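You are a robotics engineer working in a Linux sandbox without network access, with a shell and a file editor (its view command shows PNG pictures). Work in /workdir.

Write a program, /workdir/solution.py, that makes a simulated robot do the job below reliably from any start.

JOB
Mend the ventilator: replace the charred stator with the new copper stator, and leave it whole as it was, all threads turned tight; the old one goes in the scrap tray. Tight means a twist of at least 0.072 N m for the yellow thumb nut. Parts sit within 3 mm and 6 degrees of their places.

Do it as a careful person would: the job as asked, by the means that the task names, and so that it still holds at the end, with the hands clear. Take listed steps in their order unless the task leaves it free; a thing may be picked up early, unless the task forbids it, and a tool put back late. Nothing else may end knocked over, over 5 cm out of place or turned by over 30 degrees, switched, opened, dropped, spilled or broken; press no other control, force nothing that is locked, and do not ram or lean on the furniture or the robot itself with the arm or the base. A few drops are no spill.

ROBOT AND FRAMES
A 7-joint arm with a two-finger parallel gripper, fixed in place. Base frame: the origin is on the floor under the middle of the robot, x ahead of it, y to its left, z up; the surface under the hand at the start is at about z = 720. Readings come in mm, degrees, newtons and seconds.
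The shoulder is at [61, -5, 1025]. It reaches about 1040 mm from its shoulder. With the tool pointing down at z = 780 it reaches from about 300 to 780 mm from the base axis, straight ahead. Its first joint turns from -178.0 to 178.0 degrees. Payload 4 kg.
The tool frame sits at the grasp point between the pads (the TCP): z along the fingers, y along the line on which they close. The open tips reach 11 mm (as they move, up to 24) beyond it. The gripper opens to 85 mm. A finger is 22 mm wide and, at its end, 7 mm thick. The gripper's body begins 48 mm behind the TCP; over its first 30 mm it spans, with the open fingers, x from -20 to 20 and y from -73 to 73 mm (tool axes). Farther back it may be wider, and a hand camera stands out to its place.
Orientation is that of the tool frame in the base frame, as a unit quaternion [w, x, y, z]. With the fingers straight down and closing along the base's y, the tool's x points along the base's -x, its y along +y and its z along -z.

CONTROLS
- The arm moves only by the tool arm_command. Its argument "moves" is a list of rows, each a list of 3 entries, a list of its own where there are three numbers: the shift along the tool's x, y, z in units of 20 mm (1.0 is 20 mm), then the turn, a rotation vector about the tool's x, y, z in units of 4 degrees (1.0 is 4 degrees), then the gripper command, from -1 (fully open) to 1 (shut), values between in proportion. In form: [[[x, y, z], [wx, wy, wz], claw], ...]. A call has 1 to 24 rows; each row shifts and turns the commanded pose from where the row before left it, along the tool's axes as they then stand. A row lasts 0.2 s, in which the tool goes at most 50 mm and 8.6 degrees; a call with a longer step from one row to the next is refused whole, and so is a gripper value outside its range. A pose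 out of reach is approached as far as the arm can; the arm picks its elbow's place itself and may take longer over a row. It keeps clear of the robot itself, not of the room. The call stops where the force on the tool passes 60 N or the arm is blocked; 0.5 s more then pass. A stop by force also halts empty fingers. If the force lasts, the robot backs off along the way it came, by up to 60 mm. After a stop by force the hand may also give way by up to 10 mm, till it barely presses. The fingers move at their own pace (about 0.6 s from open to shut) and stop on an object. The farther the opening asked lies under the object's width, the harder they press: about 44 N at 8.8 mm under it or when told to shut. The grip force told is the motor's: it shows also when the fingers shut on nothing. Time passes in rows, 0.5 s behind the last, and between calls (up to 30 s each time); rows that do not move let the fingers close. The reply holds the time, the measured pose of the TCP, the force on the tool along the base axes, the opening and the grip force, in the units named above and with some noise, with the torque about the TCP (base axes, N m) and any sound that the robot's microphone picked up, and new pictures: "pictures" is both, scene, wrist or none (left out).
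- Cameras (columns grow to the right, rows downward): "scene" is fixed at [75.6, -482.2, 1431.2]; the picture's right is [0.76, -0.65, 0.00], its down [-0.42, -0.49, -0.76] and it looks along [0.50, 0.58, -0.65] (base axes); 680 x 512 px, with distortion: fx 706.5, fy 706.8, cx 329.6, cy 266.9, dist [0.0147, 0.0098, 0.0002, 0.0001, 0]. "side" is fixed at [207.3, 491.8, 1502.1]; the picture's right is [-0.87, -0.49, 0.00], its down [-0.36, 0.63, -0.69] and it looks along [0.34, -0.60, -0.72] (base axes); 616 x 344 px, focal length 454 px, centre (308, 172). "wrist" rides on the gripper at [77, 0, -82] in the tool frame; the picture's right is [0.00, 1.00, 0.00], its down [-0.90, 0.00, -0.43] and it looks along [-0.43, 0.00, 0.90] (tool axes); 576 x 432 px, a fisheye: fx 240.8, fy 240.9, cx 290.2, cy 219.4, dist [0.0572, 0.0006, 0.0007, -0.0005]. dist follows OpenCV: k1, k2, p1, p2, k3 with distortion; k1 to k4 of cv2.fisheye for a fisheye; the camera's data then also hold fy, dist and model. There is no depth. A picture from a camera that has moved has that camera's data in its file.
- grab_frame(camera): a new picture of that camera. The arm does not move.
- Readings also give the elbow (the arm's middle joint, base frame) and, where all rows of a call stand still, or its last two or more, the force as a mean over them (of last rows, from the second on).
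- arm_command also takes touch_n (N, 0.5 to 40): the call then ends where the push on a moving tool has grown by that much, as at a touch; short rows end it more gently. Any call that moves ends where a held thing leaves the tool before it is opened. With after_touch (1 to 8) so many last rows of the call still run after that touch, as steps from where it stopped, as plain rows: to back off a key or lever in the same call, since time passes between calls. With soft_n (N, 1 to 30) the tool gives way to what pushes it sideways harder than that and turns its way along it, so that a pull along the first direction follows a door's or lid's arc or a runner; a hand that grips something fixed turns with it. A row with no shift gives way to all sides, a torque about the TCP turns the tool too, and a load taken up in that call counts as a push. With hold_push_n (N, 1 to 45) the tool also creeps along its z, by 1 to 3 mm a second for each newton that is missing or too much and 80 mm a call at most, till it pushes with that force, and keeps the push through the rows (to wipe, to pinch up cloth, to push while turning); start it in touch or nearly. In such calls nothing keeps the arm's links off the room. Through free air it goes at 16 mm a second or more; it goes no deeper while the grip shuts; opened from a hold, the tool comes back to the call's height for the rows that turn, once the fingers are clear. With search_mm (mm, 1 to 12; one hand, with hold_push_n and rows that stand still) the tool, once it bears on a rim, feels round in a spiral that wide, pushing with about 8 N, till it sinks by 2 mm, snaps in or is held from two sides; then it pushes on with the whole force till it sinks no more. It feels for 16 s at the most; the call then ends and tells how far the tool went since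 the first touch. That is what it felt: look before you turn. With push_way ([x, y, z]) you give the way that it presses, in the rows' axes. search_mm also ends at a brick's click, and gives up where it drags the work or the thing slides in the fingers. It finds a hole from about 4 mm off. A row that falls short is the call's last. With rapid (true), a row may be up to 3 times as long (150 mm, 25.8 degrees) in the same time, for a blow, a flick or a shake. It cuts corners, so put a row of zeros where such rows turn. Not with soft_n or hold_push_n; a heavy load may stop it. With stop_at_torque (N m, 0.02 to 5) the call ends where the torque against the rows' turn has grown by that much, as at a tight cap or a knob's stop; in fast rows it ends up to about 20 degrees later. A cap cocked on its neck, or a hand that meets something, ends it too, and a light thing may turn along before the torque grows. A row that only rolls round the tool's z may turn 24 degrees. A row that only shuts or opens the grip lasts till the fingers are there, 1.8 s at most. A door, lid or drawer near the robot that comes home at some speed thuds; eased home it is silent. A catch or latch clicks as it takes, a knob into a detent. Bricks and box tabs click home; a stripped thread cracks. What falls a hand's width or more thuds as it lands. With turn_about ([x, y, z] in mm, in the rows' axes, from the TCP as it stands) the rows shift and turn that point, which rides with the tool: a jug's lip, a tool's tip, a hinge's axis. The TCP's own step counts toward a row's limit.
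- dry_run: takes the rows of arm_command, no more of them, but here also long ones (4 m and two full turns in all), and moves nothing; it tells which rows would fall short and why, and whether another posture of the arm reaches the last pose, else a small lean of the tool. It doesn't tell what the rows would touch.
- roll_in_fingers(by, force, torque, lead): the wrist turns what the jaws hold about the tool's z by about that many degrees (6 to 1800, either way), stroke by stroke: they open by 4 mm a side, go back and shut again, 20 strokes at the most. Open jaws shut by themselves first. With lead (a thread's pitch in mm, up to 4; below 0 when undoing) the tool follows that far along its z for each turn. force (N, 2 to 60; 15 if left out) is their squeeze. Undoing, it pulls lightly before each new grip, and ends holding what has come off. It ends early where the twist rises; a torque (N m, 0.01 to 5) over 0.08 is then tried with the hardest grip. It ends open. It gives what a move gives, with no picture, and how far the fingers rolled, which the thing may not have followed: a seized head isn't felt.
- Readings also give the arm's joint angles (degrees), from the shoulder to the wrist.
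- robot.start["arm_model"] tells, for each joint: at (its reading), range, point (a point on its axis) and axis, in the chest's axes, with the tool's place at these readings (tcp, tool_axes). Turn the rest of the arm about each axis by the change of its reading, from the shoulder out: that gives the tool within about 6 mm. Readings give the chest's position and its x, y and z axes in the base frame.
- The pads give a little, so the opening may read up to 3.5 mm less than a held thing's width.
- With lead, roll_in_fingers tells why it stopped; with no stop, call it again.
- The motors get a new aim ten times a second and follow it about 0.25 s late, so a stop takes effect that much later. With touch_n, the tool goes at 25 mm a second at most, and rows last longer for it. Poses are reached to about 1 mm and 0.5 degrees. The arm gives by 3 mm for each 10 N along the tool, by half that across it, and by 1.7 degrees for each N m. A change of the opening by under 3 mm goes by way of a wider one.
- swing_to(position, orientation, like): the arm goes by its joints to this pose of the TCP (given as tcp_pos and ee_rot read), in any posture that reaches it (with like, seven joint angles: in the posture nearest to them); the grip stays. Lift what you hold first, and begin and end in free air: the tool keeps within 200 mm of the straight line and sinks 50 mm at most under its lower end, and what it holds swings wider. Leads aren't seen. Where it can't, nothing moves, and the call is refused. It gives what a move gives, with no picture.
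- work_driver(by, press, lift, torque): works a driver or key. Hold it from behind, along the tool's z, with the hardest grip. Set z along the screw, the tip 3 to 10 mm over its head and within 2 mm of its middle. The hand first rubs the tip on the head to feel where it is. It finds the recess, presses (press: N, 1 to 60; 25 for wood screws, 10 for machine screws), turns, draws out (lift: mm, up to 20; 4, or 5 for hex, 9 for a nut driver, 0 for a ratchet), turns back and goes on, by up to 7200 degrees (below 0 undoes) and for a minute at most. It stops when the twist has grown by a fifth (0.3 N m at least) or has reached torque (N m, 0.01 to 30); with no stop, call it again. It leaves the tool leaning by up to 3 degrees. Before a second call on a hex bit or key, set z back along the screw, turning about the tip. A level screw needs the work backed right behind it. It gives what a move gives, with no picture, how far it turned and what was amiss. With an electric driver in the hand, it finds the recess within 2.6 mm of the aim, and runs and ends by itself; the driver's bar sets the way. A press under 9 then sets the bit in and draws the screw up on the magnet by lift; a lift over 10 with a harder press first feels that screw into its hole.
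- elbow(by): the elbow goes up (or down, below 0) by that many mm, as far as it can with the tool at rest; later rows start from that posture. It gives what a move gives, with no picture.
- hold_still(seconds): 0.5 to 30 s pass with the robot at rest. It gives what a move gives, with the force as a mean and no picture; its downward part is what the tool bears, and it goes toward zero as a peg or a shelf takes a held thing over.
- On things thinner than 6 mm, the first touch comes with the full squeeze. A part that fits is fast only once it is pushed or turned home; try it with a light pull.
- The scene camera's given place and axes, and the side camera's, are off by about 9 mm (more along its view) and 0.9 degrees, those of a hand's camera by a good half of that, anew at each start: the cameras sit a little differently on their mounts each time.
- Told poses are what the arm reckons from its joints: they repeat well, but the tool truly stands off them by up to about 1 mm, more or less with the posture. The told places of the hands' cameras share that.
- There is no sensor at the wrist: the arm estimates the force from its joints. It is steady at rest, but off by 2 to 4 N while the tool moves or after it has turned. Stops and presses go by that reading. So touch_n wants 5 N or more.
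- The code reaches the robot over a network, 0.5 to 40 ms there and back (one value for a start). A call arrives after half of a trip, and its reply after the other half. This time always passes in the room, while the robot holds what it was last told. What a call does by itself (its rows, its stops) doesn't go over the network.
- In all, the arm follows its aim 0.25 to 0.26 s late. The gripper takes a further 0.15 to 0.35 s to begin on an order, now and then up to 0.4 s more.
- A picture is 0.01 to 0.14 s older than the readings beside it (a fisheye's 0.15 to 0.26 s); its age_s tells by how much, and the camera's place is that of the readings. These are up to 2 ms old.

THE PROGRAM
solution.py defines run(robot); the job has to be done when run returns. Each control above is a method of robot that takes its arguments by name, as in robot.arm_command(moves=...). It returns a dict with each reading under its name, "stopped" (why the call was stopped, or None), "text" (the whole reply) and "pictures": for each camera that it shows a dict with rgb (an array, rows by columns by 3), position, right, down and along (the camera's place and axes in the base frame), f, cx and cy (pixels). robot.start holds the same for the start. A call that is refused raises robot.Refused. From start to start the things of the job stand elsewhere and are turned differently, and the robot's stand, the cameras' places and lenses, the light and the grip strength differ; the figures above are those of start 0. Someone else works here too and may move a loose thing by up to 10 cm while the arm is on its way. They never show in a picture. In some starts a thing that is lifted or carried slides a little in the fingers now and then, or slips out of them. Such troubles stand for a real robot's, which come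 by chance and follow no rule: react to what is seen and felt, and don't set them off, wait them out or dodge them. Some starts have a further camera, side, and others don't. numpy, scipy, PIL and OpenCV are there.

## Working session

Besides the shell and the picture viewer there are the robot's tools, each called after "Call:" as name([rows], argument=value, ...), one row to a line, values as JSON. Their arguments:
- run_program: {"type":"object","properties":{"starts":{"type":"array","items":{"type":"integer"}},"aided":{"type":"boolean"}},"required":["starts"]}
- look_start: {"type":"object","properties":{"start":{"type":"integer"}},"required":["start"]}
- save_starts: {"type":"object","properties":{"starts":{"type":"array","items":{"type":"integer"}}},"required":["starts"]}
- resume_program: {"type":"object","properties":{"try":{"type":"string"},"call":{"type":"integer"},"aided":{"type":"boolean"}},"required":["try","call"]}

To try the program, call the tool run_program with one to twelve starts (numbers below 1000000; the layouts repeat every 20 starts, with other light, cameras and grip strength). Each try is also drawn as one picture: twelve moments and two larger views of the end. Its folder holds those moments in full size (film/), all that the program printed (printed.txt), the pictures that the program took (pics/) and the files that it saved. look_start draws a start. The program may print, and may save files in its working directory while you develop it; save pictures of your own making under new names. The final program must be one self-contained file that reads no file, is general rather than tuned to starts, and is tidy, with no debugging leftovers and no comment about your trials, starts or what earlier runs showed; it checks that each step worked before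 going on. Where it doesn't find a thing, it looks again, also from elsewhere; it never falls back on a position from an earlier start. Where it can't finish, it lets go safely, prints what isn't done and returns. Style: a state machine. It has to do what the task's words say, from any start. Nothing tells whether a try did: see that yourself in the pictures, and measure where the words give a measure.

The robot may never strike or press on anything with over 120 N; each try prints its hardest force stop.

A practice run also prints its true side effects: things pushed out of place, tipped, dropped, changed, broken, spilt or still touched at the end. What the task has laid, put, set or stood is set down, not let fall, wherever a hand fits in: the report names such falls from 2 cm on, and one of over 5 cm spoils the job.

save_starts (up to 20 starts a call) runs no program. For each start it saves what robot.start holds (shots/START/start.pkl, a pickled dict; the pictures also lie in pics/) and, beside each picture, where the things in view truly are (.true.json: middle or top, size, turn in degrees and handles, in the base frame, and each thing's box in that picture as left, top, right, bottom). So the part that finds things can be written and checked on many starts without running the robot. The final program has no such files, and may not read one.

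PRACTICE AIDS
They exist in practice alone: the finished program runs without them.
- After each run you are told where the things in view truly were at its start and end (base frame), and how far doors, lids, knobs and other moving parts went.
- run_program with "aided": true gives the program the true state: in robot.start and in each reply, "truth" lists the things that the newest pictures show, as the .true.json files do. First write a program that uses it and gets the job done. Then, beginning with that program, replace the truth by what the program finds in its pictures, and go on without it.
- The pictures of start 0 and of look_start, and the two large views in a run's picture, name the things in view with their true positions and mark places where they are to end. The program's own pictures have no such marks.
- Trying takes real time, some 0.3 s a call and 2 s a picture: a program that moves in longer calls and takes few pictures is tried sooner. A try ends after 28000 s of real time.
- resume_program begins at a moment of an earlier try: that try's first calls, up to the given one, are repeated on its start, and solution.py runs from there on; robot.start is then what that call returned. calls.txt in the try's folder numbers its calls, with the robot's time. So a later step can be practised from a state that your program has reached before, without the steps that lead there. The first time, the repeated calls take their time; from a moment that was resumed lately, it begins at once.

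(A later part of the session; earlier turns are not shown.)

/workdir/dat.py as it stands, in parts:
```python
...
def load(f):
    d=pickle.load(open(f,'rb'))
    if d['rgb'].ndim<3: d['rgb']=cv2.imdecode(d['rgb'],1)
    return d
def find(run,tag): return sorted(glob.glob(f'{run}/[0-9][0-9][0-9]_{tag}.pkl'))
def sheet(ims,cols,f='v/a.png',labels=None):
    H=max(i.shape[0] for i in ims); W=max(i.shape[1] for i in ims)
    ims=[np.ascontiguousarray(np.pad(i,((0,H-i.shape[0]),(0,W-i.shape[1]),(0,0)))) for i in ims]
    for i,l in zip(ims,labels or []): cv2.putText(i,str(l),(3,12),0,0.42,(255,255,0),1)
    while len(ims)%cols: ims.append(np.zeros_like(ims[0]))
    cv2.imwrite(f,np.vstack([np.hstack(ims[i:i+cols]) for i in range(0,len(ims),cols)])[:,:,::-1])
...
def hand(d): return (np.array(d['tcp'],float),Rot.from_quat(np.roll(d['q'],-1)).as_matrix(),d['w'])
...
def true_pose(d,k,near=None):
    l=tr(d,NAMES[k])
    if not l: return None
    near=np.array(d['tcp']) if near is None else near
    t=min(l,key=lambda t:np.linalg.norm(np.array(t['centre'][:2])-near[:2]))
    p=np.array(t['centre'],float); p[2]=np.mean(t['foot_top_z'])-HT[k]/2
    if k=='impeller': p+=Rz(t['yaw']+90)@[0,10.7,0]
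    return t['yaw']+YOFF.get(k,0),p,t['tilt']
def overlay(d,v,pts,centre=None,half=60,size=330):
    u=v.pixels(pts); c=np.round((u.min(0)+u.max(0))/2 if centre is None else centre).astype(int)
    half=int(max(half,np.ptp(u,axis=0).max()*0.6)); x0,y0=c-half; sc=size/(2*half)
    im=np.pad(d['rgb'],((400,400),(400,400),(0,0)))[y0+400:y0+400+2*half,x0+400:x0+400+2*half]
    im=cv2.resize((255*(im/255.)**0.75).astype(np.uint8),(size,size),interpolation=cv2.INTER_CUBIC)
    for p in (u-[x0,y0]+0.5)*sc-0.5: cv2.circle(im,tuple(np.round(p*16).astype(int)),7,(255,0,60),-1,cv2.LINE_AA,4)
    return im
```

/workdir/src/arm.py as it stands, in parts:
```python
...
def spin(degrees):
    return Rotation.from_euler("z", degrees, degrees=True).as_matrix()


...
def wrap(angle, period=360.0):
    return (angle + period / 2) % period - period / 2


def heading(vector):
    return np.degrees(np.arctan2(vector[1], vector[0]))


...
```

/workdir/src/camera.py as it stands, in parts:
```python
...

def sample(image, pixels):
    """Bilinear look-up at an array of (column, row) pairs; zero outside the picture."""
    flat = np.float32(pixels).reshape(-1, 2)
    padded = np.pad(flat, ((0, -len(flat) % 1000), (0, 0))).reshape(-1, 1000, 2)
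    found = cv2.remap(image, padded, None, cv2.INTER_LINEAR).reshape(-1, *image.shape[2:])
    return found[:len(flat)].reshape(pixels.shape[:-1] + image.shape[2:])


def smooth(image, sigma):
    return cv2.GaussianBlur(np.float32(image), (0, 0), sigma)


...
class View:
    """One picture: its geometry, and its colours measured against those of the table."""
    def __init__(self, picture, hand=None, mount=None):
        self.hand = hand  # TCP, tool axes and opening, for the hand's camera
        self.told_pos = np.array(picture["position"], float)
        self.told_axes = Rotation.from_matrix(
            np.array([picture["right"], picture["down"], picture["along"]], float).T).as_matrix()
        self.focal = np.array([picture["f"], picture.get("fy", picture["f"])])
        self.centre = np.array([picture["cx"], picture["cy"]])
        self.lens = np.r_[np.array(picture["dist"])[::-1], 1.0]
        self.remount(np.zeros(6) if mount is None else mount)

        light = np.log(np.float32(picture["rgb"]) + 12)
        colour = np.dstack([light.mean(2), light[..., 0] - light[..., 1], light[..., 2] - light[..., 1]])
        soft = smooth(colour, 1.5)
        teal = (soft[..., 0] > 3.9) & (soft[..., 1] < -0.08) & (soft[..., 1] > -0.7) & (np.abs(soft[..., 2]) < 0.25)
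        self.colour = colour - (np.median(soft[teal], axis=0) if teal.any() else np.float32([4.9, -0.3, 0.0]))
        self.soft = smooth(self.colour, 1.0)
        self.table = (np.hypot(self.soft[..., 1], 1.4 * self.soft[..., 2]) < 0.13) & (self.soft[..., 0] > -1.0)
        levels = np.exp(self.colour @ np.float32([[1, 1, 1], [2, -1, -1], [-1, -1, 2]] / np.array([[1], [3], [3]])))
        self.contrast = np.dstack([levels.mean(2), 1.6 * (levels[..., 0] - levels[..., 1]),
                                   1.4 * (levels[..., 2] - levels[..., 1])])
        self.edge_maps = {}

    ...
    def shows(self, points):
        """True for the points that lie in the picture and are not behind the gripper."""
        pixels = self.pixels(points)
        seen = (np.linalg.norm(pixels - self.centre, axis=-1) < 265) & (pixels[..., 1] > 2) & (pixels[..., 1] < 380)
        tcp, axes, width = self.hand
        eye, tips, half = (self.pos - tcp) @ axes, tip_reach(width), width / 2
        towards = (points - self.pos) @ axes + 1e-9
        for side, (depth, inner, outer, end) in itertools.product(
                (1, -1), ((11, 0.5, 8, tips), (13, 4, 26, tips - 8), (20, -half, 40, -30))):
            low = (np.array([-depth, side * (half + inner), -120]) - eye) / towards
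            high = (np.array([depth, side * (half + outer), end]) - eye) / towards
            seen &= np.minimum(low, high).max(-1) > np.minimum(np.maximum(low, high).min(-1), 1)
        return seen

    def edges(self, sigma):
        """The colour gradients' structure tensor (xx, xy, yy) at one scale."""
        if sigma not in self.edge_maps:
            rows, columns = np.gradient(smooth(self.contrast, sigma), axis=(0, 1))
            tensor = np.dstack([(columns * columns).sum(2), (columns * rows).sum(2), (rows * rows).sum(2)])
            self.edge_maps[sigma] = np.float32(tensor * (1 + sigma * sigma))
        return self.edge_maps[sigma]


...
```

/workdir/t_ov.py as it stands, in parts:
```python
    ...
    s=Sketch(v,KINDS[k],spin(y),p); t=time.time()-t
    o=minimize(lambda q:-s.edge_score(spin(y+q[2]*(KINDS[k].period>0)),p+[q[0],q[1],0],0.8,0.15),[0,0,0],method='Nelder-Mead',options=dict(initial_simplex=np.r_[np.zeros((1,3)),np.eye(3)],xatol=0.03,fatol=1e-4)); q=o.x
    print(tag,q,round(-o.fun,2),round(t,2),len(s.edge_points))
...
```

```bash
cd /workdir && cp src/shapes.py v/shapes_tunable.py && cat > src/shapes.py <<'E'
# ---------------------------------------------------------------- shapes
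# A shape maps points to (signed distance, paint) pairs. Its origin is the middle of its underside.


def between(value, low, high):
    return np.maximum(low - value, value - high)


def both(*distances):
    return np.maximum.reduce(distances)


def under_cone(r, z, outer, inner):
    """Distance to the cone through two (radius, height) points."""
    run, rise = outer[0] - inner[0], inner[1] - outer[1]
    return (rise * (r - outer[0]) + run * (z - outer[1])) / np.hypot(run, rise)


def cap_shape(x, y, z):
    r = np.hypot(x, y)
    return [(both(r - 11.5, -z, under_cone(r, z, (11.5, 13.5), (8, 19)), under_cone(r, z, (8, 19), (0, 21)),
                  np.minimum(3.2 - r, 7 - z)), "white")]


def impeller_shape(x, y, z):
    """One blade points along the x axis."""
    r, angle = np.hypot(x, y), np.radians(wrap(np.degrees(np.arctan2(y, x)), 120))
    out, across = r * np.cos(angle), r * np.sin(angle)
    outline = np.abs(across) - 28.5 + np.maximum(0.63 * (44 - out), 0.4 * (out - 44))
    blade = both(between(out, 10, 71.5), 0.85 * outline, 0.9 * (np.abs(z - 8 - 0.23 * across) - 1))
    return [(both(between(r, 3.3, 14.8), between(z, 0, 22)), "blue"), (blade, "blue")]


def collar_shape(x, y, z):
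    return [(both(between(np.hypot(x, y), 4.4, 11.7), between(z, 0, 8)), "brown")]


def nut_shape(x, y, z):
    r = np.hypot(x, y)
    return [(both(r - 6.8, -z, under_cone(r, z, (6.8, 13), (0, 15)), np.minimum(2.8 - r, 9 - z)), "yellow")]


def bridge_shape(x, y, z):
    """The arms lie along the x axis."""
    r, x, y = np.hypot(x, y), np.abs(x), np.abs(y)
    return [(both(between(r, 5.7, 11), between(z, 10.5, 26)), "steel"),
            (both(between(r, 3.9, 5.7), between(z, 10.5, 26)), "brass"),
            (both(between(x, 8, 23.5), y - 7, between(z, 10.3, 14.3)), "steel"),
            (both(between(x, 20.5, 23.5), y - 3.5, between(z, 0, 14.3)), "steel"),
            (both(between(x, 22.5, 27), y - 3.5, between(z, 0, 4)), "steel"),
            (both(between(np.hypot(x - STUD_RADIUS, y), 3.4, 7), between(z, 0, 4)), "steel")]


def rotor_shape(x, y, z):
    r = np.hypot(x, y)
    return [(both(r - radius, between(z, low, high)), "steel")
            for radius, low, high in ((14, 12, 44), (4, 0, 78), (3, 0, 104))]


def stator_shape(x, y, z, core="steel", coil="copper"):
    """The holes for the studs lie on the x axis, which is a diagonal of the square."""
    u, v, r = np.abs(x + y) * 0.7071, np.abs(x - y) * 0.7071, np.hypot(x, y)
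    far, near = np.maximum(u, v), np.minimum(u, v)
    return [(both(far - 29, (u + v) * 0.7071 - 37.8, 15 - r, 3.2 - np.hypot(np.abs(x) - STUD_RADIUS, y),
                  between(z, 7.7, 30.3)), core),
            (both(between(far, 17, 23.3), near - 8, between(z, 1.5, 36.5)), coil)]


def charred_shape(x, y, z):
    return stator_shape(x, y, z, "soot", "soot")


def rest_shape(x, y, z):
    return [(both(between(np.hypot(x, y), 4.7, 24), between(z, 0, 22)), "wood")]


def tray_shape(x, y, z):
    out = np.hypot(np.maximum(np.abs(x) - 48, 0), np.maximum(np.abs(y) - 48, 0)) - 12.7 + 0.1 * (27 - z)
    return [(both(out, between(z, 0, 27), np.minimum(-1.5 - out, z - 4)), "red")]


@dataclass(frozen=True)
class Kind:
    shape: object
    radius: float
    height: float
    period: float  # the turn after which it looks the same; 0 if it is round
    paint: str  # the colour by which it is spotted from afar


STUD_RADIUS = 32.5
KINDS = {
    "cap": Kind(cap_shape, 12, 21, 0, "white"),
    "impeller": Kind(impeller_shape, 74, 22, 120, "blue"),
    "collar": Kind(collar_shape, 12, 8, 0, "brown"),
    "nut": Kind(nut_shape, 7, 15, 0, "yellow"),
    "bridge": Kind(bridge_shape, 40, 26, 180, "steel"),
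    "rotor": Kind(rotor_shape, 14, 105, 0, "steel"),
    "old": Kind(charred_shape, 40, 38, 180, "soot"),
    "new": Kind(stator_shape, 40, 38, 180, "copper"),
    "rest": Kind(rest_shape, 24, 22, 0, "wood"),
    "tray": Kind(tray_shape, 82, 28, 90, "red"),
}
E
python - <<'E'
s=open('/workdir/src/camera.py').read()
s=s.replace('''

def sample(image''','''
# Each paint's red and blue cast against the table's, how far these may stray, and its range of brightness (logs).
PAINTS = {
    "white": (0.25, -0.03, 0.10, -1.3, 1.0),
    "steel": (0.22, -0.01, 0.09, -1.1, 0.5),
    "soot": (0.31, -0.04, 0.10, -2.0, -0.7),
    "brass": (0.38, -0.35, 0.18, -1.5, 0.5),
    "brown": (0.51, -0.17, 0.15, -1.6, 0.0),
    "copper": (0.62, -0.30, 0.22, -1.3, 0.3),
    "wood": (0.48, -0.37, 0.12, -1.0, 0.4),
    "yellow": (0.42, -0.78, 0.30, -1.6, 0.5),
    "red": (1.10, -0.07, 0.40, -1.3, 0.3),
    "blue": (-0.34, 0.29, 0.26, -1.0, 0.7),
}


def sample(image''',1)
s=s.replace("self.edge_maps = {}","self.edge_maps, self.paint_maps = {}, {}")
s=s.replace('''    def edges(self, sigma):''','''    def paint(self, name):
        """How much each pixel looks like a paint, from 0 to 1."""
        if name not in self.paint_maps:
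            red, blue, stray, dark, bright = PAINTS[name]
            off = ((self.soft[..., 1] - red) ** 2 + (self.soft[..., 2] - blue) ** 2) / stray ** 2
            beyond = np.maximum(between(self.soft[..., 0], dark, bright), 0) / 0.2
            self.paint_maps[name] = np.float32(1 / (1 + off * off + beyond * beyond))
        return self.paint_maps[name]

    def edges(self, sigma):''')
open('/workdir/src/camera.py','w').write(s)
E
cat > src/fit.py <<'E'
# ---------------------------------------------------------------- fitting shapes to pictures

X, Y, Z = np.eye(3)


@dataclass
class Pose:
    axes: np.ndarray
    origin: np.ndarray
    score: float = 0.0

    @property
    def yaw(self):
        return heading(self.axes[:, 0])

    @property
    def tilt(self):
        return np.degrees(np.arccos(np.clip(self.axes[2, 2], -1, 1)))

    def points(self, local):
        return self.origin + np.asarray(local, float) @ self.axes.T


def distance_to(kind, points):
    return np.minimum.reduce([distance for distance, _ in kind.shape(*points.T)])


def trace(kind, eye, rays, nearest, farthest):
    """Marches rays to a shape; gives depth, normal and paint ("" for a miss) for each."""
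    flat = rays.reshape(-1, 3)
    depth, hit, live = np.full(len(flat), nearest), np.zeros(len(flat), bool), np.arange(len(flat))
    for _ in range(70):
        gap = distance_to(kind, eye + flat[live] * depth[live, None])
        depth[live] += gap
        hit[live[gap < 0.04]] = True
        live = live[(gap >= 0.04) & (depth[live] < farthest)]
    spots = eye + flat[hit] * depth[hit, None]
    distances, names = zip(*kind.shape(*spots.T))
    slope = np.stack([distance_to(kind, spots + d) - distance_to(kind, spots - d) for d in 0.06 * np.eye(3)], -1)
    normal, paint = np.zeros_like(flat), np.full(len(flat), "", "U8")
    normal[hit] = slope / (np.linalg.norm(slope, axis=1, keepdims=True) + 1e-9)
    paint[hit] = np.array(names)[np.argmin(distances, axis=0)]
    depth[~hit] = 1e3
    return depth.reshape(rays.shape[:2]), normal.reshape(rays.shape), paint.reshape(rays.shape[:2])


class Sketch:
    """The edges and painted faces that a shape shows to a view, kept as points on the shape."""

    def __init__(self, view, kind, pose, detail=140):
        self.view = view
        hull = pose.points([spin(angle) @ [1.05 * kind.radius, 0, z]
                            for angle in range(0, 360, 30) for z in (0, kind.height)])
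        corners, ranges = view.pixels(hull), np.linalg.norm(hull - view.pos, axis=1)
        low, high = np.clip(corners.min(0) - 3, -40, 620), np.clip(corners.max(0) + 3, -40, 620)
        step = max(0.3, np.sqrt(np.prod(np.maximum(high - low, 1))) / detail)
        pixels = np.stack(np.meshgrid(*(np.arange(a, max(b, a + 4 * step), step) for a, b in zip(low, high))), -1)
        eye, rays = (view.pos - pose.origin) @ pose.axes, view.rays(pixels) @ pose.axes
        nearest = max(5.0, ranges.min() - kind.radius - kind.height / 2)
        depth, normal, paint = trace(kind, eye, rays, nearest, ranges.max() + 2)
        solid, spots = paint != "", eye + rays * depth[..., None]

        layers = np.dstack([1.5 * solid, normal, depth * solid / 25] + [paint == name for name in set(paint[solid])])
        down, right = np.gradient(smooth(layers, 1.2), axis=(0, 1))
        across = np.arctan2(2 * (down * right).sum(2), (right * right - down * down).sum(2))
        points, angles = [], []
        for one, other in ((np.s_[1:], np.s_[:-1]), (np.s_[:, 1:], np.s_[:, :-1])):
            gap = spots[one] - spots[other]
            ledge = np.minimum(np.abs((gap * normal[one]).sum(2)), np.abs((gap * normal[other]).sum(2))) > 1.5
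            crease = (normal[one] * normal[other]).sum(2) < 0.85
            edge = (paint[one] != paint[other]) | (solid[one] & (crease | ledge))
            points.append(eye + (rays[one] + rays[other])[edge] / 2 * np.minimum(depth[one], depth[other])[edge, None])
            angles.append(across[one][edge])
        points, angles = np.concatenate(points), np.concatenate(angles)
        shown = view.shows(pose.points(points))
        keep = self.pick(shown, 4 * detail)
        self.edge_points, self.edge_angles = points[keep], angles[keep]
        self.cover = shown.sum() / max(len(shown), 20)

        keep = self.pick(view.shows(pose.points(spots[solid])), 2 * detail)
        points, names = spots[solid][keep], paint[solid][keep]
        lit = np.clip(normal[solid][keep] @ pose.axes[2], 0.15, 1)
        self.faces = [(name, points[names == name], lit[names == name] / np.sqrt((names == name).sum()))
                      for name in set(names)]

    @staticmethod
    def pick(wanted, count):
        return np.random.default_rng(0).permutation(np.flatnonzero(wanted))[:count]

    def score(self, axes, origins, sigma):
        """How well edges and paints agree with the picture, from 0 to 1, at one origin or an array of them."""
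        origins = np.asarray(origins)[..., None, :]
        if self.cover < 0.1 or not self.faces:
            return np.zeros(origins.shape[:-2])
        pixels = self.view.pixels(origins + self.edge_points @ axes.T)
        xx, xy, yy = np.moveaxis(sample(self.view.edges(sigma), pixels), -1, 0)
        aligned = (xx - yy) * np.cos(self.edge_angles) + 2 * xy * np.sin(self.edge_angles)
        strength = np.sqrt(xx + yy + 1e-8)
        edges = (aligned / (strength * (strength + 0.12))).mean(-1)
        paints = sum(sample(self.view.paint(name), self.view.pixels(origins + points @ axes.T)) @ weights
                     for name, points, weights in self.faces) / sum(weights.sum() for *_, weights in self.faces)
        return edges * (0.4 + 0.6 * paints) + 0.15 * paints


def joint_score(sketches, axes, origins, sigma):
    covers = [sketch.cover for sketch in sketches]
    return sum(s.cover * s.score(axes, origins, sigma) for s in sketches) / max(sum(covers), 0.5)


def scan(views, kind, poses, shifts, reach):
    """Slides each pose over a grid spanned by the shifts; gives the best place for each, best first."""
    span = np.arange(-reach, reach + 0.1, 2.0)
    offsets = np.array(list(itertools.product(span, repeat=len(shifts)))) @ np.array(shifts)
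    found = []
    for pose in poses:
        scores = joint_score([Sketch(view, kind, pose, 45) for view in views], pose.axes, pose.origin + offsets, 2.0)
        found.append(Pose(pose.axes, pose.origin + offsets[scores.argmax()], scores.max()))
    return sorted(found, key=lambda pose: -pose.score)


def refine(views, kind, pose, shifts, turns=(), sigmas=(1.6, 0.9)):
    """Polishes a pose by shifts along, and turns about, the given directions."""
    count, middle = len(shifts) + len(turns), kind.height / 2 * Z
    degrees_per_mm = np.degrees(1 / max(kind.radius, kind.height / 2))

    def moved(steps):
        turn = sum((step * degrees_per_mm * axis for step, axis in zip(steps[len(shifts):], turns)), np.zeros(3))
        axes = Rotation.from_rotvec(turn, degrees=True).as_matrix() @ pose.axes
        return axes, pose.points(middle) - axes @ middle + steps[:len(shifts)] @ np.reshape(shifts, (-1, 3))

    for sigma in sigmas:
        sketches = [Sketch(view, kind, pose) for view in views]
        simplex = np.vstack([np.zeros(count), 0.6 * sigma * np.eye(count)])
        best = minimize(lambda steps: -joint_score(sketches, *moved(steps), sigma), simplex[0], method="Nelder-Mead",
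                        options={"initial_simplex": simplex, "xatol": 0.04, "fatol": 2e-4, "maxfev": 80 * count})
        pose = Pose(*moved(best.x), -float(best.fun))
    return pose
E
cat > t_see.py <<'E'
import sys,time; from dat import *
cv2.setNumThreads(1)
globals().update(lib('shapes','fit')); M=pickle.load(open('mounts.pkl','rb')); np.set_printoptions(suppress=True,precision=2,linewidth=170)
rng=np.random.default_rng(0)
for tag,k in [('cap_off_see','cap'),('cap_on_see','cap'),('cap_on_grip','cap'),('impeller_off_see','impeller'),('impeller_on_see','impeller'),('collar_off_see','collar'),('collar_on_see','collar'),('collar_on_grip','collar'),('nut?_see','nut'),('nut?_on_see','nut'),('nut?_on_grip','nut'),('bridge_off_see','bridge'),('bridge_on_see','bridge'),('bridge_on_grip','bridge'),('rotor_off_see','rotor'),('rotor_on_see','rotor'),('old_off_see','old'),('old_park_after','old'),('new_on_see','new'),('new_on_grip','new'),('new_fit_after','new'),('rotor_goal','rest')]:
    E=[]; t=time.time()
    for r in RUNS:
        for f in find(r,tag):
            d=load(f); v=View(d,hand(d),M[r][0]); tp=true_pose(d,k)
            if tp is None or tp[2]>3 or np.linalg.norm(tp[1][:2]-d['tcp'][:2])>20: continue
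            y,p,_=tp; K=KINDS[k]
            if abs(p[2]-720)<1.2: p[2]=720
            st=p+np.r_[rng.uniform(-6,6,2),0]
            P=scan([v],K,[Pose(spin(y+a),st) for a in ((-8,7) if K.period else (0,))],[X,Y],10)[0]
            P=refine([v],K,P,[X,Y],[Z] if K.period else [])
            e=hand(d)[1].T@(P.origin-p); E.append([e[0],e[1],wrap(P.yaw-y) if K.period else 0,P.score])
    E=np.array(E); print(f'{tag:17s}',len(E),'med',np.median(E,0),'sd',E.std(0),'max',np.abs(E[:,:3]).max(0),'min',E[:,3].min().round(2),round((time.time()-t)/len(E),2),flush=True)
E
OMP_NUM_THREADS=1 python t_see.py
```

```text
cap_off_see       15 med [-0.1   0.17  0.    0.62] sd [0.48 0.66 0.   0.03] max [1.16 1.24 0.  ] min 0.56 0.19
cap_on_see        9 med [-0.04  0.19  0.    0.46] sd [0.42 0.48 0.   0.03] max [0.83 0.89 0.  ] min 0.4 0.18
cap_on_grip       9 med [-0.27  0.58  0.    0.29] sd [1.16 1.25 0.   0.04] max [3.85 4.06 0.  ] min 0.23 0.19
impeller_off_see  15 med [-0.12  0.43 -0.06  0.53] sd [0.71 0.41 0.14 0.01] max [1.09 1.39 0.49] min 0.52 0.23
impeller_on_see   9 med [ 0.23  0.72 -0.11  0.55] sd [0.41 0.46 0.3  0.02] max [0.74 1.23 0.71] min 0.51 0.27
collar_off_see    15 med [-0.96  0.27  0.    0.37] sd [0.81 0.3  0.   0.05] max [2.75 1.02 0.  ] min 0.25 0.19
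collar_on_see     9 med [0.16 0.3  0.   0.6 ] sd [0.48 0.41 0.   0.04] max [0.74 0.83 0.  ] min 0.52 0.23
collar_on_grip    9 med [-0.01  0.41  0.    0.39] sd [0.43 0.52 0.   0.04] max [1.15 1.42 0.  ] min 0.35 0.23
nut?_see          30 med [0.08 0.2  0.   0.48] sd [0.74 0.42 0.   0.04] max [1.47 1.04 0.  ] min 0.38 0.15
nut?_on_see       23 med [0.28 0.44 0.   0.63] sd [0.63 0.65 0.   0.05] max [1.23 1.53 0.  ] min 0.52 0.15
nut?_on_grip      22 med [0.17 0.78 0.   0.41] sd [1.59 0.6  0.   0.1 ] max [7.17 1.66 0.  ] min 0.18 0.16
bridge_off_see    16 med [-0.31  0.32  0.02  0.46] sd [0.67 0.57 0.27 0.06] max [1.19 1.63 0.63] min 0.37 0.19
bridge_on_see     12 med [-0.54  0.21 -0.05  0.55] sd [0.66 0.5  0.2  0.05] max [2.16 1.09 0.53] min 0.48 0.19
bridge_on_grip    12 med [-0.56  0.33  0.17  0.42] sd [0.9  0.35 0.25 0.09] max [2.33 1.19 0.7 ] min 0.26 0.22
rotor_off_see     13 med [-0.35  0.54  0.    0.48] sd [0.69 0.25 0.   0.03] max [1.67 1.13 0.  ] min 0.43 0.2
rotor_on_see      12 med [-0.38  0.19  0.    0.48] sd [0.81 0.38 0.   0.03] max [1.76 0.82 0.  ] min 0.42 0.19
old_off_see       14 med [0.   0.57 0.19 0.36] sd [0.57 0.31 0.62 0.02] max [1.03 1.08 1.34] min 0.31 0.22
old_park_after    13 med [ 0.11  0.47 -0.25  0.39] sd [0.72 0.43 0.28 0.01] max [1.54 1.21 0.57] min 0.35 0.26
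new_on_see        13 med [0.3  0.41 0.04 0.38] sd [0.61 0.58 0.24 0.03] max [1.27 2.21 0.63] min 0.35 0.26
new_on_grip       13 med [0.2  0.64 0.04 0.26] sd [0.71 0.66 0.37 0.05] max [1.75 1.65 0.76] min 0.22 0.21
new_fit_after     12 med [-0.32  0.01  0.04  0.35] sd [0.32 0.39 0.4  0.03] max [0.72 0.78 0.76] min 0.3 0.2
rotor_goal        13 med [0.25 0.25 0.   0.35] sd [0.58 0.38 0.   0.02] max [0.94 1.27 0.  ] min 0.32 0.18
```

```bash
cd /workdir && cat > t_hand.py <<'E'
import sys,time; from dat import *
cv2.setNumThreads(1)
globals().update(lib('shapes','fit')); M=pickle.load(open('mounts.pkl','rb')); np.set_printoptions(suppress=True,precision=2,linewidth=170)
rng=np.random.default_rng(0); OUT=[]
for k in sys.argv[1:]:
  n='nut?' if k=='nut' else k
  for tags in ((n+'_lift',),(n+'_park_held',),(n+'_up',n+'_fit_held')):
    E=[]; t=time.time()
    for r in RUNS:
        for f in sum((find(r,tag) for tag in tags),[]):
            d=load(f); v=View(d,hand(d),M[r][0]); tp=true_pose(d,k)
            if tp is None or d['w']<2 or np.linalg.norm(tp[1][:2]-d['tcp'][:2])>20: continue
            y,p,tilt=tp; K=KINDS[k]; tcp,A,w=hand(d)
            st=p+A@[rng.uniform(-6,6),0,rng.uniform(-6,6)]
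            P=scan([v],K,[Pose(spin(y),st)],[A[:,0],A[:,2]],10)[0]
            Q=refine([v],K,P,list(A.T),[Z] if K.period else [])
            R=refine([v],K,Q,list(A.T),[A[:,1],Z] if K.period else [A[:,1]],(0.9,))
            e=A.T@(Q.origin-p); e2=A.T@(R.origin-p); pit=np.degrees(np.arcsin(R.axes[:,2]@A[:,0]))
            if tilt>2: print('  tilted',f[5:],tilt,'fit',round(pit,1),e2,round(Q.score,2),round(R.score,2)); continue
            E.append([e[0],(A.T@(Q.origin-tcp))[1],e[2],Q.score,pit,e2[0],R.score-Q.score])
            if np.abs(e).max()>4: print('  BAD',f[5:],e,round(Q.score,2))
    if not E: continue
    E=np.array(E); print(f'{tags[-1]:18s}',len(E),'med',np.median(E,0),'mad',1.48*np.median(np.abs(E-np.median(E,0)),0),'min',E[:,3].min().round(2),flush=True)
E
export OMP_NUM_THREADS=1; (python t_hand.py cap collar nut rotor > v/t1.txt & python t_hand.py impeller bridge old new > v/t2.txt; wait); cat v/t1.txt v/t2.txt
```

```text
  BAD 021_start16/083_cap_lift.pkl [ 12.87   1.41 -22.61] 0.26
cap_lift           7 med [-1.35  0.37  1.62  0.35 -4.21 -0.88  0.01] mad [0.44 0.33 0.38 0.04 3.68 0.13 0.01] min 0.26
cap_park_held      15 med [-1.44  0.45  1.45  0.32 -2.21 -1.28  0.01] mad [0.81 0.41 0.44 0.04 4.01 0.85 0.01] min 0.24
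  BAD 021_start16/084_cap_fit_held.pkl [ 4.07  0.16 18.38] 0.29
  BAD 021_start18/007_cap_up.pkl [-3.88 -0.19  4.1 ] 0.38
cap_fit_held       24 med [-1.87  0.49  2.52  0.39 -2.3  -1.65  0.  ] mad [0.77 0.5  0.59 0.03 0.86 0.78 0.01] min 0.29
  BAD 021_start0/073_collar_lift.pkl [-4.7  -0.23  4.81] 0.49
  BAD 021_start3/084_collar_lift.pkl [-5.03  0.03  4.97] 0.44
  BAD 021_start11/073_collar_lift.pkl [-3.91  0.47  4.9 ] 0.47
  BAD 021_start13/073_collar_lift.pkl [-3.84 -0.2   4.94] 0.5
  BAD 021_start14/078_collar_lift.pkl [-3.25  1.04  4.77] 0.44
  BAD 021_start16/073_collar_lift.pkl [-3.47  1.29  4.38] 0.53
collar_lift        7 med [-3.84  0.41  4.81  0.49  1.71 -4.83 -0.  ] mad [0.86 0.54 0.2  0.04 1.96 1.61 0.01] min 0.44
  tilted 021_start0/018_collar_park_held.pkl 3 fit 1.6 [-5.41 -0.03  5.08] 0.47 0.48
  BAD 021_start1/018_collar_park_held.pkl [-4.69  0.04  4.32] 0.54
  BAD 021_start3/018_collar_park_held.pkl [-4.65 -0.1   5.37] 0.42
  tilted 021_start5/018_collar_park_held.pkl 11 fit 5.7 [-5.42  1.08  6.9 ] 0.48 0.48
  tilted 021_start5/019_collar_park_held.pkl 6 fit 9.5 [-5.64  0.    6.14] 0.45 0.48
  BAD 020_start6/018_collar_park_held.pkl [-3.12  1.56  4.26] 0.47
  BAD 020_start8/018_collar_park_held.pkl [-4.12 -0.18  3.98] 0.48
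  BAD 021_start9/018_collar_park_held.pkl [-2.92  0.95  4.09] 0.51
  BAD 021_start11/018_collar_park_held.pkl [-2.96  0.82  4.52] 0.47
  BAD 021_start13/018_collar_park_held.pkl [-5.38 -0.07  6.58] 0.46
  BAD 021_start14/018_collar_park_held.pkl [-3.75  1.06  4.21] 0.42
  BAD 021_start15/018_collar_park_held.pkl [-4.8   0.16  4.5 ] 0.47
  BAD 021_start16/018_collar_park_held.pkl [-2.69  1.    4.42] 0.55
  BAD 021_start17/018_collar_park_held.pkl [-4.6   0.33  4.02] 0.45
  BAD 021_start18/018_collar_park_held.pkl [-5.11  0.55  5.95] 0.33
collar_park_held   13 med [-4.12  0.4   4.32  0.47  1.49 -4.25  0.  ] mad [1.46 0.47 0.35 0.07 0.8  1.49 0.01] min 0.33
  tilted 021_start0/017_collar_up.pkl 3 fit 0.4 [-4.67  0.11  5.35] 0.48 0.48
  BAD 021_start0/074_collar_fit_held.pkl [-5.34  0.52  5.79] 0.5
  BAD 021_start1/017_collar_up.pkl [-5.59 -0.61  5.52] 0.46
  BAD 020_start2/017_collar_up.pkl [-3.94  0.19  5.8 ] 0.52
  BAD 020_start2/068_collar_fit_held.pkl [-3.64  1.    5.33] 0.48
  BAD 021_start3/017_collar_up.pkl [-3.65  0.09  4.82] 0.39
  BAD 021_start3/085_collar_fit_held.pkl [-5.23  0.33  6.68] 0.37
  BAD 021_start5/017_collar_up.pkl [-4.01  0.01  5.68] 0.49
  BAD 020_start6/017_collar_up.pkl [-3.61  0.82  5.34] 0.47
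  BAD 020_start6/068_collar_fit_held.pkl [-2.43  0.81  4.03] 0.45
  BAD 020_start8/017_collar_up.pkl [-4.1   0.47  4.39] 0.49
  BAD 021_start9/017_collar_up.pkl [-2.83  0.59  4.32] 0.51
  BAD 021_start9/074_collar_fit_held.pkl [-3.41  0.6   5.05] 0.49
  BAD 021_start11/017_collar_up.pkl [-4.11  0.34  5.38] 0.45
  BAD 021_start11/074_collar_fit_held.pkl [-3.17  0.41  4.92] 0.46
  BAD 021_start13/017_collar_up.pkl [-5.52  0.41  7.3 ] 0.46
  BAD 021_start13/074_collar_fit_held.pkl [-4.47  0.13  5.68] 0.47
  BAD 021_start14/017_collar_up.pkl [-3.45  1.27  4.73] 0.43
  BAD 021_start14/079_collar_fit_held.pkl [-4.12  1.11  5.36] 0.44
  BAD 021_start15/017_collar_up.pkl [-6.21 -0.09  6.52] 0.45
  BAD 021_start16/017_collar_up.pkl [-3.59  0.87  6.14] 0.52
  BAD 021_start16/074_collar_fit_held.pkl [-3.24  0.86  4.99] 0.51
  BAD 021_start17/017_collar_up.pkl [-6.13 -0.05  5.99] 0.43
  BAD 021_start18/017_collar_up.pkl [-4.86  0.16  6.03] 0.37
collar_fit_held    23 med [-4.01  0.37  5.38  0.46  0.93 -4.21  0.  ] mad [0.9  0.43 0.67 0.05 0.6  1.52 0.01] min 0.37
  BAD 021_start0/063_nut0_lift.pkl [-3.89  0.18  5.27] 0.42
  BAD 021_start0/068_nut1_lift.pkl [-2.76  1.72  4.91] 0.44
  BAD 021_start3/074_nut0_lift.pkl [-5.65  0.07  7.67] 0.3
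  BAD 021_start3/079_nut1_lift.pkl [-4.01  1.28  6.72] 0.39
  BAD 021_start9/063_nut0_lift.pkl [-2.61  1.4   5.77] 0.49
  BAD 021_start9/068_nut1_lift.pkl [-4.01  1.21  6.05] 0.48
  BAD 021_start11/063_nut0_lift.pkl [-3.61  0.37  6.12] 0.34
  BAD 021_start11/068_nut1_lift.pkl [-4.24  1.96  7.78] 0.52
  BAD 021_start13/063_nut0_lift.pkl [-8.14  0.27 11.5 ] 0.45
  BAD 021_start13/068_nut1_lift.pkl [-5.71  2.24  8.82] 0.46
  BAD 021_start14/067_nut0_lift.pkl [-4.1   1.63  6.19] 0.36
  BAD 021_start14/073_nut1_lift.pkl [-4.46  0.35  6.75] 0.48
  BAD 021_start16/068_nut1_lift.pkl [-3.08  0.4   4.41] 0.47
  BAD 021_start18/063_nut0_lift.pkl [-6.91  0.81  7.49] 0.26
nut?_lift          15 med [-4.01  0.72  6.19  0.44  1.53 -4.17 -0.  ] mad [1.37 0.53 1.9  0.07 1.36 0.82 0.  ] min 0.26
  BAD 021_start0/022_nut0_park_held.pkl [-3.62  0.39  4.07] 0.38
  BAD 021_start1/022_nut0_park_held.pkl [-4.62 -0.53  5.88] 0.37
  BAD 020_start2/022_nut0_park_held.pkl [-4.34  0.5   5.57] 0.36
  BAD 020_start2/026_nut1_park_held.pkl [-2.91  1.08  4.34] 0.48
  BAD 021_start3/022_nut0_park_held.pkl [-4.13  0.47  5.38] 0.31
  BAD 021_start3/026_nut1_park_held.pkl [-3.1   0.92  4.48] 0.4
  BAD 021_start5/023_nut0_park_held.pkl [-4.2   0.59  6.27] 0.35
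  BAD 021_start5/027_nut1_park_held.pkl [-2.85 -0.08  6.23] 0.49
  BAD 020_start6/026_nut1_park_held.pkl [-3.19  0.49  5.02] 0.49
  BAD 020_start8/022_nut0_park_held.pkl [-4.05  0.21  4.9 ] 0.39
  BAD 021_start9/022_nut0_park_held.pkl [-3.2   1.    5.13] 0.43
  BAD 021_start11/022_nut0_park_held.pkl [-3.55  0.8   6.37] 0.33
  BAD 021_start11/026_nut1_park_held.pkl [-4.04  1.09  6.86] 0.47
  BAD 021_start13/022_nut0_park_held.pkl [-5.02  0.53  8.15] 0.43
  BAD 021_start13/026_nut1_park_held.pkl [-3.53  2.12  6.72] 0.5
  BAD 021_start14/022_nut0_park_held.pkl [-3.68  1.52  4.63] 0.37
  BAD 021_start14/026_nut1_park_held.pkl [-4.66 -0.03  6.89] 0.51
  BAD 021_start15/022_nut0_park_held.pkl [-4.67  0.29  5.01] 0.38
  BAD 021_start17/026_nut1_park_held.pkl [-1.81 -0.31  4.35] 0.48
  BAD 021_start18/022_nut0_park_held.pkl [-6.12  0.74  7.45] 0.26
  BAD 021_start18/026_nut1_park_held.pkl [-4.42 -0.44  8.1 ] 0.4
nut?_park_held     29 med [-3.55  0.66  5.01  0.4   2.68 -3.57  0.  ] mad [1.18 0.54 1.81 0.08 1.13 1.26 0.01] min 0.26
  BAD 021_start0/021_nut0_up.pkl [-4.67  0.49  5.85] 0.38
  BAD 021_start0/025_nut1_up.pkl [-5.12  1.8   7.61] 0.5
  BAD 021_start0/064_nut0_fit_held.pkl [-33.32   2.28  66.65] 0.42
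  BAD 021_start0/069_nut1_fit_held.pkl [-35.05   6.37  54.2 ] 0.44
  BAD 021_start1/021_nut0_up.pkl [-6.23  0.19  7.76] 0.46
  BAD 021_start1/025_nut1_up.pkl [-4.96 -0.31  6.44] 0.51
  BAD 020_start2/021_nut0_up.pkl [-5.29  0.96  8.6 ] 0.43
  BAD 020_start2/025_nut1_up.pkl [-4.42  0.91  6.23] 0.48
  BAD 020_start2/060_nut0_fit_held.pkl [-10.26   1.83  30.51] 0.36
  BAD 020_start2/064_nut1_fit_held.pkl [-6.92  0.8   8.72] 0.41
  BAD 021_start3/021_nut0_up.pkl [-6.64 -0.15  9.33] 0.4
  BAD 021_start3/025_nut1_up.pkl [-6.22  1.15  8.15] 0.43
  BAD 021_start3/075_nut0_fit_held.pkl [-6.98 -0.55  9.59] 0.32
  BAD 021_start3/080_nut1_fit_held.pkl [-6.91  0.79  9.31] 0.41
  BAD 021_start5/022_nut0_up.pkl [-6.4  -0.28 10.42] 0.38
  BAD 021_start5/026_nut1_up.pkl [-4.5   0.65  8.79] 0.47
  BAD 020_start6/021_nut0_up.pkl [-6.9   1.28 10.39] 0.37
  BAD 020_start6/025_nut1_up.pkl [-5.75  0.72  9.16] 0.45
  BAD 020_start6/060_nut0_fit_held.pkl [-6.37  1.48  9.83] 0.4
  BAD 020_start6/064_nut1_fit_held.pkl [-7.94  1.19 12.55] 0.47
  BAD 020_start8/021_nut0_up.pkl [-5.26  0.19  7.16] 0.49
  BAD 020_start8/025_nut1_up.pkl [-4.88  1.18  7.6 ] 0.5
  BAD 021_start9/021_nut0_up.pkl [-3.23  1.59 17.48] 0.34
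  BAD 021_start9/025_nut1_up.pkl [-4.3  -0.2   6.84] 0.53
  BAD 021_start9/064_nut0_fit_held.pkl [-4.69  1.74  8.26] 0.36
  BAD 021_start9/069_nut1_fit_held.pkl [-4.37  0.38  7.34] 0.51
  BAD 021_start11/021_nut0_up.pkl [-4.08  0.85  7.84] 0.34
  BAD 021_start11/025_nut1_up.pkl [-4.55  1.31  7.06] 0.41
  BAD 021_start11/064_nut0_fit_held.pkl [-5.73  0.89  9.79] 0.32
  BAD 021_start11/069_nut1_fit_held.pkl [-4.    0.93  7.16] 0.44
  BAD 021_start13/021_nut0_up.pkl [-8.87  0.14 14.37] 0.36
  BAD 021_start13/025_nut1_up.pkl [-7.18  1.98 10.99] 0.47
  BAD 021_start13/064_nut0_fit_held.pkl [-7.35 -0.26 12.21] 0.4
  BAD 021_start13/069_nut1_fit_held.pkl [-10.82   1.3   17.1 ] 0.52
  BAD 021_start14/021_nut0_up.pkl [-4.75  1.38  7.08] 0.34
  BAD 021_start14/025_nut1_up.pkl [-4.64  0.68  7.54] 0.44
  BAD 021_start14/068_nut0_fit_held.pkl [-8.71  1.25 24.79] 0.34
  BAD 021_start14/074_nut1_fit_held.pkl [-10.83   1.19  15.25] 0.32
  BAD 021_start15/021_nut0_up.pkl [-6.73  0.19  8.91] 0.34
  BAD 021_start16/021_nut0_up.pkl [-3.96  1.16  5.82] 0.5
  BAD 021_start16/025_nut1_up.pkl [-4.46 -0.44  7.6 ] 0.52
  BAD 021_start16/064_nut0_fit_held.pkl [-4.63  1.33  7.2 ] 0.47
  BAD 021_start16/069_nut1_fit_held.pkl [-4.91 -0.2   7.72] 0.45
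  BAD 021_start17/021_nut0_up.pkl [-5.69 -0.3   6.17] 0.43
  BAD 021_start17/025_nut1_up.pkl [-3.97  1.01  6.52] 0.5
  BAD 021_start18/021_nut0_up.pkl [-5.99 -0.53  7.75] 0.35
  BAD 021_start18/025_nut1_up.pkl [-25.96   0.81  44.5 ] 0.47
  BAD 021_start18/064_nut0_fit_held.pkl [-6.16 -0.25  8.37] 0.27
nut?_fit_held      48 med [-5.74  0.71  8.48  0.43  2.35 -5.84  0.  ] mad [1.74 0.66 1.98 0.08 1.66 1.53 0.02] min 0.27
  BAD 021_start11/053_rotor_lift.pkl [ 1.42 -0.21 -6.71] 0.36
  BAD 021_start13/053_rotor_lift.pkl [-3.26  0.84  5.15] 0.4
  BAD 021_start18/053_rotor_lift.pkl [-3.76  0.26  5.1 ] 0.42
rotor_lift         9 med [-3.02  0.28  2.87  0.42 -0.04 -2.22 -0.  ] mad [1.1  0.32 0.44 0.02 0.43 1.72 0.01] min 0.36
  BAD 020_start8/041_rotor_park_held.pkl [ 2.79 -0.21 -7.03] 0.42
  BAD 021_start11/037_rotor_park_held.pkl [ 3.53 -0.63 -8.46] 0.38
  BAD 021_start13/037_rotor_park_held.pkl [-2.91 -0.18  4.34] 0.4
  BAD 021_start18/037_rotor_park_held.pkl [-3.4   0.25  4.71] 0.39
rotor_park_held    13 med [-1.38  0.03  2.99  0.42 -0.06 -1.37  0.  ] mad [2.27 0.29 1.85 0.04 0.18 1.82 0.01] min 0.37
  BAD 021_start0/035_rotor_up.pkl [-6.11  0.16  8.49] 0.38
  BAD 021_start3/040_rotor_up.pkl [-5.65  0.34  8.01] 0.32
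  BAD 021_start3/065_rotor_fit_held.pkl [-4.85  0.65  7.35] 0.32
  BAD 020_start6/035_rotor_up.pkl [-1.96  0.5   4.22] 0.37
  BAD 020_start6/052_rotor_fit_held.pkl [ 1.89  0.42 -6.7 ] 0.33
  BAD 021_start11/054_rotor_fit_held.pkl [-2.3   0.13  4.28] 0.35
  BAD 021_start14/035_rotor_up.pkl [-4.5   1.4   7.15] 0.39
  BAD 021_start16/054_rotor_fit_held.pkl [-3.87  0.64  8.58] 0.38
  BAD 021_start17/035_rotor_up.pkl [-6.17  1.23  8.91] 0.35
  BAD 021_start17/054_rotor_fit_held.pkl [-5.94  0.73  8.72] 0.38
  BAD 021_start18/035_rotor_up.pkl [-3.3   0.75  4.68] 0.36
  BAD 021_start18/054_rotor_fit_held.pkl [-3.63  1.11  4.39] 0.38
rotor_fit_held     25 med [-2.47  0.12  3.59  0.38 -0.04 -2.45 -0.  ] mad [1.43 0.4  4.95 0.03 0.39 1.5  0.02] min 0.32
impeller_lift      7 med [ 0.02  0.28  0.11  0.51  0.14  0.28 -0.  ] mad [0.49 0.34 0.2  0.02 0.11 0.77 0.  ] min 0.46
impeller_park_held 15 med [0.27 0.19 0.02 0.52 0.02 0.13 0.  ] mad [0.83 0.28 0.16 0.03 0.22 0.82 0.01] min 0.44
impeller_fit_held  24 med [-0.22  0.26  0.05  0.53 -0.18 -0.14  0.  ] mad [0.88 0.28 0.39 0.02 0.27 1.03 0.01] min 0.47
bridge_lift        9 med [-0.99  0.43  1.21  0.46  0.12 -1.03  0.  ] mad [1.07 0.36 1.25 0.12 0.79 1.33 0.01] min 0.35
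bridge_park_held   13 med [-1.28  0.34  1.19  0.42  0.28 -1.16  0.  ] mad [1.11 0.38 0.41 0.08 0.57 1.52 0.01] min 0.26
bridge_fit_held    28 med [-1.15  0.52  1.25  0.44 -0.2  -1.17 -0.  ] mad [0.93 0.44 0.54 0.04 0.35 0.97 0.01] min 0.38
old_park_held      13 med [-0.44  0.6  -0.04  0.36  0.84 -0.89  0.  ] mad [0.61 0.28 0.24 0.02 0.22 0.91 0.02] min 0.31
old_fit_held       13 med [-0.41  0.47  0.2   0.31  1.31 -1.11  0.01] mad [0.77 0.24 0.76 0.03 0.37 0.93 0.01] min 0.27
new_lift           10 med [-0.03  0.5   0.01  0.3   0.79 -0.72  0.  ] mad [0.71 0.32 0.42 0.07 0.1  0.75 0.01] min 0.25
new_fit_held       12 med [-0.09  0.2   0.27  0.26  1.17 -0.69  0.01] mad [0.88 0.29 0.25 0.06 0.23 1.08 0.01] min 0.22
```

```bash
cd /workdir && for r in runs/02[01]_start*; do echo "== ${r#runs/} $(grep -c search $r/printed.txt) searches: $(grep search $r/printed.txt | awk '{print $4}' | tr '\n' ' ')"; grep -E "SLIDE|MOVED|DROP" $r/printed.txt | cut -c1-110; done; grep -h "^TOP" runs/02[01]_start*/detail.txt | awk '{printf "%s ", $3}'
```

```text
== 020_start2 0 searches: 
== 020_start6 0 searches: 
== 020_start8 0 searches: 
t=387 DROP bridge tcp [ -0.3   1.  896.5] now [  0.   0. 801.] -102.0 0
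t=507 DROP bridge tcp [-108.6  -99.4  896.1] now [-128. -103.  689.] -73.0 90
== 021_start0 1 searches: new_fit 
== 021_start1 0 searches: 
t=424 DROP bridge tcp [ -31.6 -190.7  899.4] now [ -96. -293.  733.] 8.0 180
== 021_start11 0 searches: 
t=441 SLIDE old old_park_held [ 0.7 -0.1  2.2] tilt 0 w 58.0
== 021_start13 0 searches: 
== 021_start14 0 searches: 
t=446 DROP old tcp [ -0.3   0.7 840.6] now [  0.   0. 758.] -89.0 0
t=459 SLIDE old old_park_held [0.9 0.1 3. ] tilt 0 w 58.0
t=732 MOVED nut [ 23. -68.   0.]
== 021_start15 0 searches: 
t=331 DROP nut1 tcp [ 26.8 -24.6 832.8] now [ 23. -23. 794.] -124.0 0
== 021_start16 1 searches: new_fit 
t=374 SLIDE nut nut1_park_held [ 6.8 -0.7  1.6] tilt 0 w 12.7
== 021_start17 5 searches: new_fit bridge_fit bridge_fit bridge_fit bridge_fit 
t=380 SLIDE nut nut1_up [ 2.2 -0.8 -0.2] tilt 1 w 12.8
== 021_start18 0 searches: 
t=715 SLIDE nut nut1_lift [-72.9  34.9 -11.7] tilt 0 w 0.0
t=718 DROP nut1 tcp [-97.5  47.3 810.9] now [-23.  23. 792.] -112.0 0
t=729 DROP nut1 tcp [-20.3  20.6 846. ] now [-23.  23. 792.] -112.0 0
t=739 DROP nut1 tcp [-20.4  20.5 845.7] now [-23.  23. 792.] -112.0 0
t=749 DROP nut1 tcp [-21.1  20.5 846. ] now [-23.  23. 792.] -112.0 0
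== 021_start3 0 searches: 
t=407 DROP bridge tcp [-10.5 149.6 906.5] now [-11. 144. 720.] -82.0 0
t=493 DROP new tcp [ 32.9 118.8 850.7] now [ 65. 221. 720.] 0.0 0
== 021_start5 1 searches: collar_park 
t=78 SLIDE collar collar_park_held [-0.4 -0.5 -4.8] tilt 11 w 23.9
t=98 SLIDE collar collar_park_held [0.8 0.9 4.7] tilt 6 w 23.7
== 021_start9 0 searches: 
830.9 830.8 830.6 830.7 830.7 830.8 830.7 830.7 830.8 830.9 830.8 830.8 830.7 830.6 830.8 830.6 831.2 831.8 830.5 830.5 830.8 830.7 830.2 830.7 830.5 830.5 830.9 831.0 831.0 830.8 
```

```bash
cd /workdir && sed -i 's/((11, 0.5, 8, tips), (13, 4, 26, tips - 8)/((12, -1.5, 9, tips + 1), (13, 4, 26, tips - 8)/' src/camera.py && cat > t_hand.py <<'E'
import sys,time; from dat import *
cv2.setNumThreads(1)
globals().update(lib('shapes','fit')); M=pickle.load(open('mounts.pkl','rb')); np.set_printoptions(suppress=True,precision=2,linewidth=170)
rng=np.random.default_rng(0); ims=[]
for k in sys.argv[2:]:
  n='nut?' if k=='nut' else k
  for tags in ((n+'_lift',n+'_park_held'),(n+'_up',n+'_fit_held')):
    E=[]; t=time.time(); bad=0
    for r in RUNS:
        for f in sum((find(r,tag) for tag in tags),[]):
            d=load(f); v=View(d,hand(d),M[r][0]); tp=true_pose(d,k)
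            if tp is None or d['w']<2 or np.linalg.norm(tp[1][:2]-d['tcp'][:2])>20 or tp[2]>2: continue
            y,p,tilt=tp; K=KINDS[k]; tcp,A,w=hand(d)
            P=refine([v],K,Pose(spin(y),p),[X,Y],[Z] if K.period else [])
            Q=refine([v],K,P,list(A.T),[Z] if K.period else [])
            e0=A.T@(P.origin-p); e=A.T@(Q.origin-p)
            E.append([e0[0],(A.T@(P.origin-tcp))[1],P.score,e[0],e[2],Q.score-P.score])
            if len(E) in(2,7,12): ims.append(overlay(d,v,P.points(Sketch(v,K,P).edge_points[:150]),half=20,size=250))
    E=np.array(E); print(f'{tags[-1]:18s}',len(E),'med',np.median(E,0),'sd',E.std(0),'min',E[:,2].min().round(2),flush=True)
sheet(ims,6,sys.argv[1])
E
export OMP_NUM_THREADS=1; (python t_hand.py v/a.png cap collar nut rotor > v/t1.txt & python t_hand.py v/b.png impeller bridge new > v/t2.txt; wait); cat v/t1.txt v/t2.txt
```

```text
cap_park_held      22 med [-0.04  0.41  0.38 -0.92  0.66  0.  ] sd [0.52 0.41 0.03 0.61 0.5  0.01] min 0.3
cap_fit_held       24 med [-0.16  0.53  0.45 -1.41  1.87 -0.  ] sd [0.53 0.48 0.02 0.77 0.68 0.01] min 0.41
collar_park_held   20 med [-0.48  0.49  0.49 -3.53  3.85  0.02] sd [0.62 0.52 0.05 0.82 0.63 0.02] min 0.37
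collar_fit_held    23 med [ 0.05  0.4   0.48 -3.5   4.74  0.03] sd [0.6  0.51 0.05 0.92 0.64 0.02] min 0.35
nut?_park_held     44 med [ 0.12  0.57  0.42 -2.62  4.01  0.02] sd [0.63 0.53 0.06 2.84 5.35 0.02] min 0.31
nut?_fit_held      48 med [-0.02  0.58  0.45 -4.24  6.38  0.03] sd [0.51 0.58 0.07 1.53 2.27 0.02] min 0.29
rotor_park_held    22 med [-0.39  0.02  0.52 -1.1   1.42  0.  ] sd [1.03 0.45 0.03 1.42 1.19 0.01] min 0.46
rotor_fit_held     25 med [-1.25  0.18  0.46 -2.07  2.27  0.01] sd [0.68 0.51 0.03 0.96 1.65 0.01] min 0.39
impeller_park_held 22 med [ 0.17  0.2   0.54  0.17 -0.08  0.  ] sd [0.59 0.35 0.03 0.63 0.33 0.01] min 0.45
impeller_fit_held  24 med [-0.15  0.26  0.55 -0.16 -0.14  0.  ] sd [0.69 0.32 0.03 0.68 0.52 0.01] min 0.48
bridge_park_held   22 med [-0.47  0.41  0.42 -1.2   1.56  0.01] sd [0.86 0.39 0.07 0.97 0.66 0.01] min 0.27
bridge_fit_held    28 med [-0.45  0.52  0.44 -1.23  1.45  0.  ] sd [0.73 0.44 0.03 0.81 0.61 0.01] min 0.38
new_park_held      10 med [-0.04  0.66  0.3   0.09 -0.15 -0.  ] sd [0.57 0.28 0.05 0.6  0.57 0.02] min 0.26
new_fit_held       12 med [-0.13  0.21  0.27  0.07  0.34  0.01] sd [0.73 0.29 0.06 0.9  0.63 0.01] min 0.22
```

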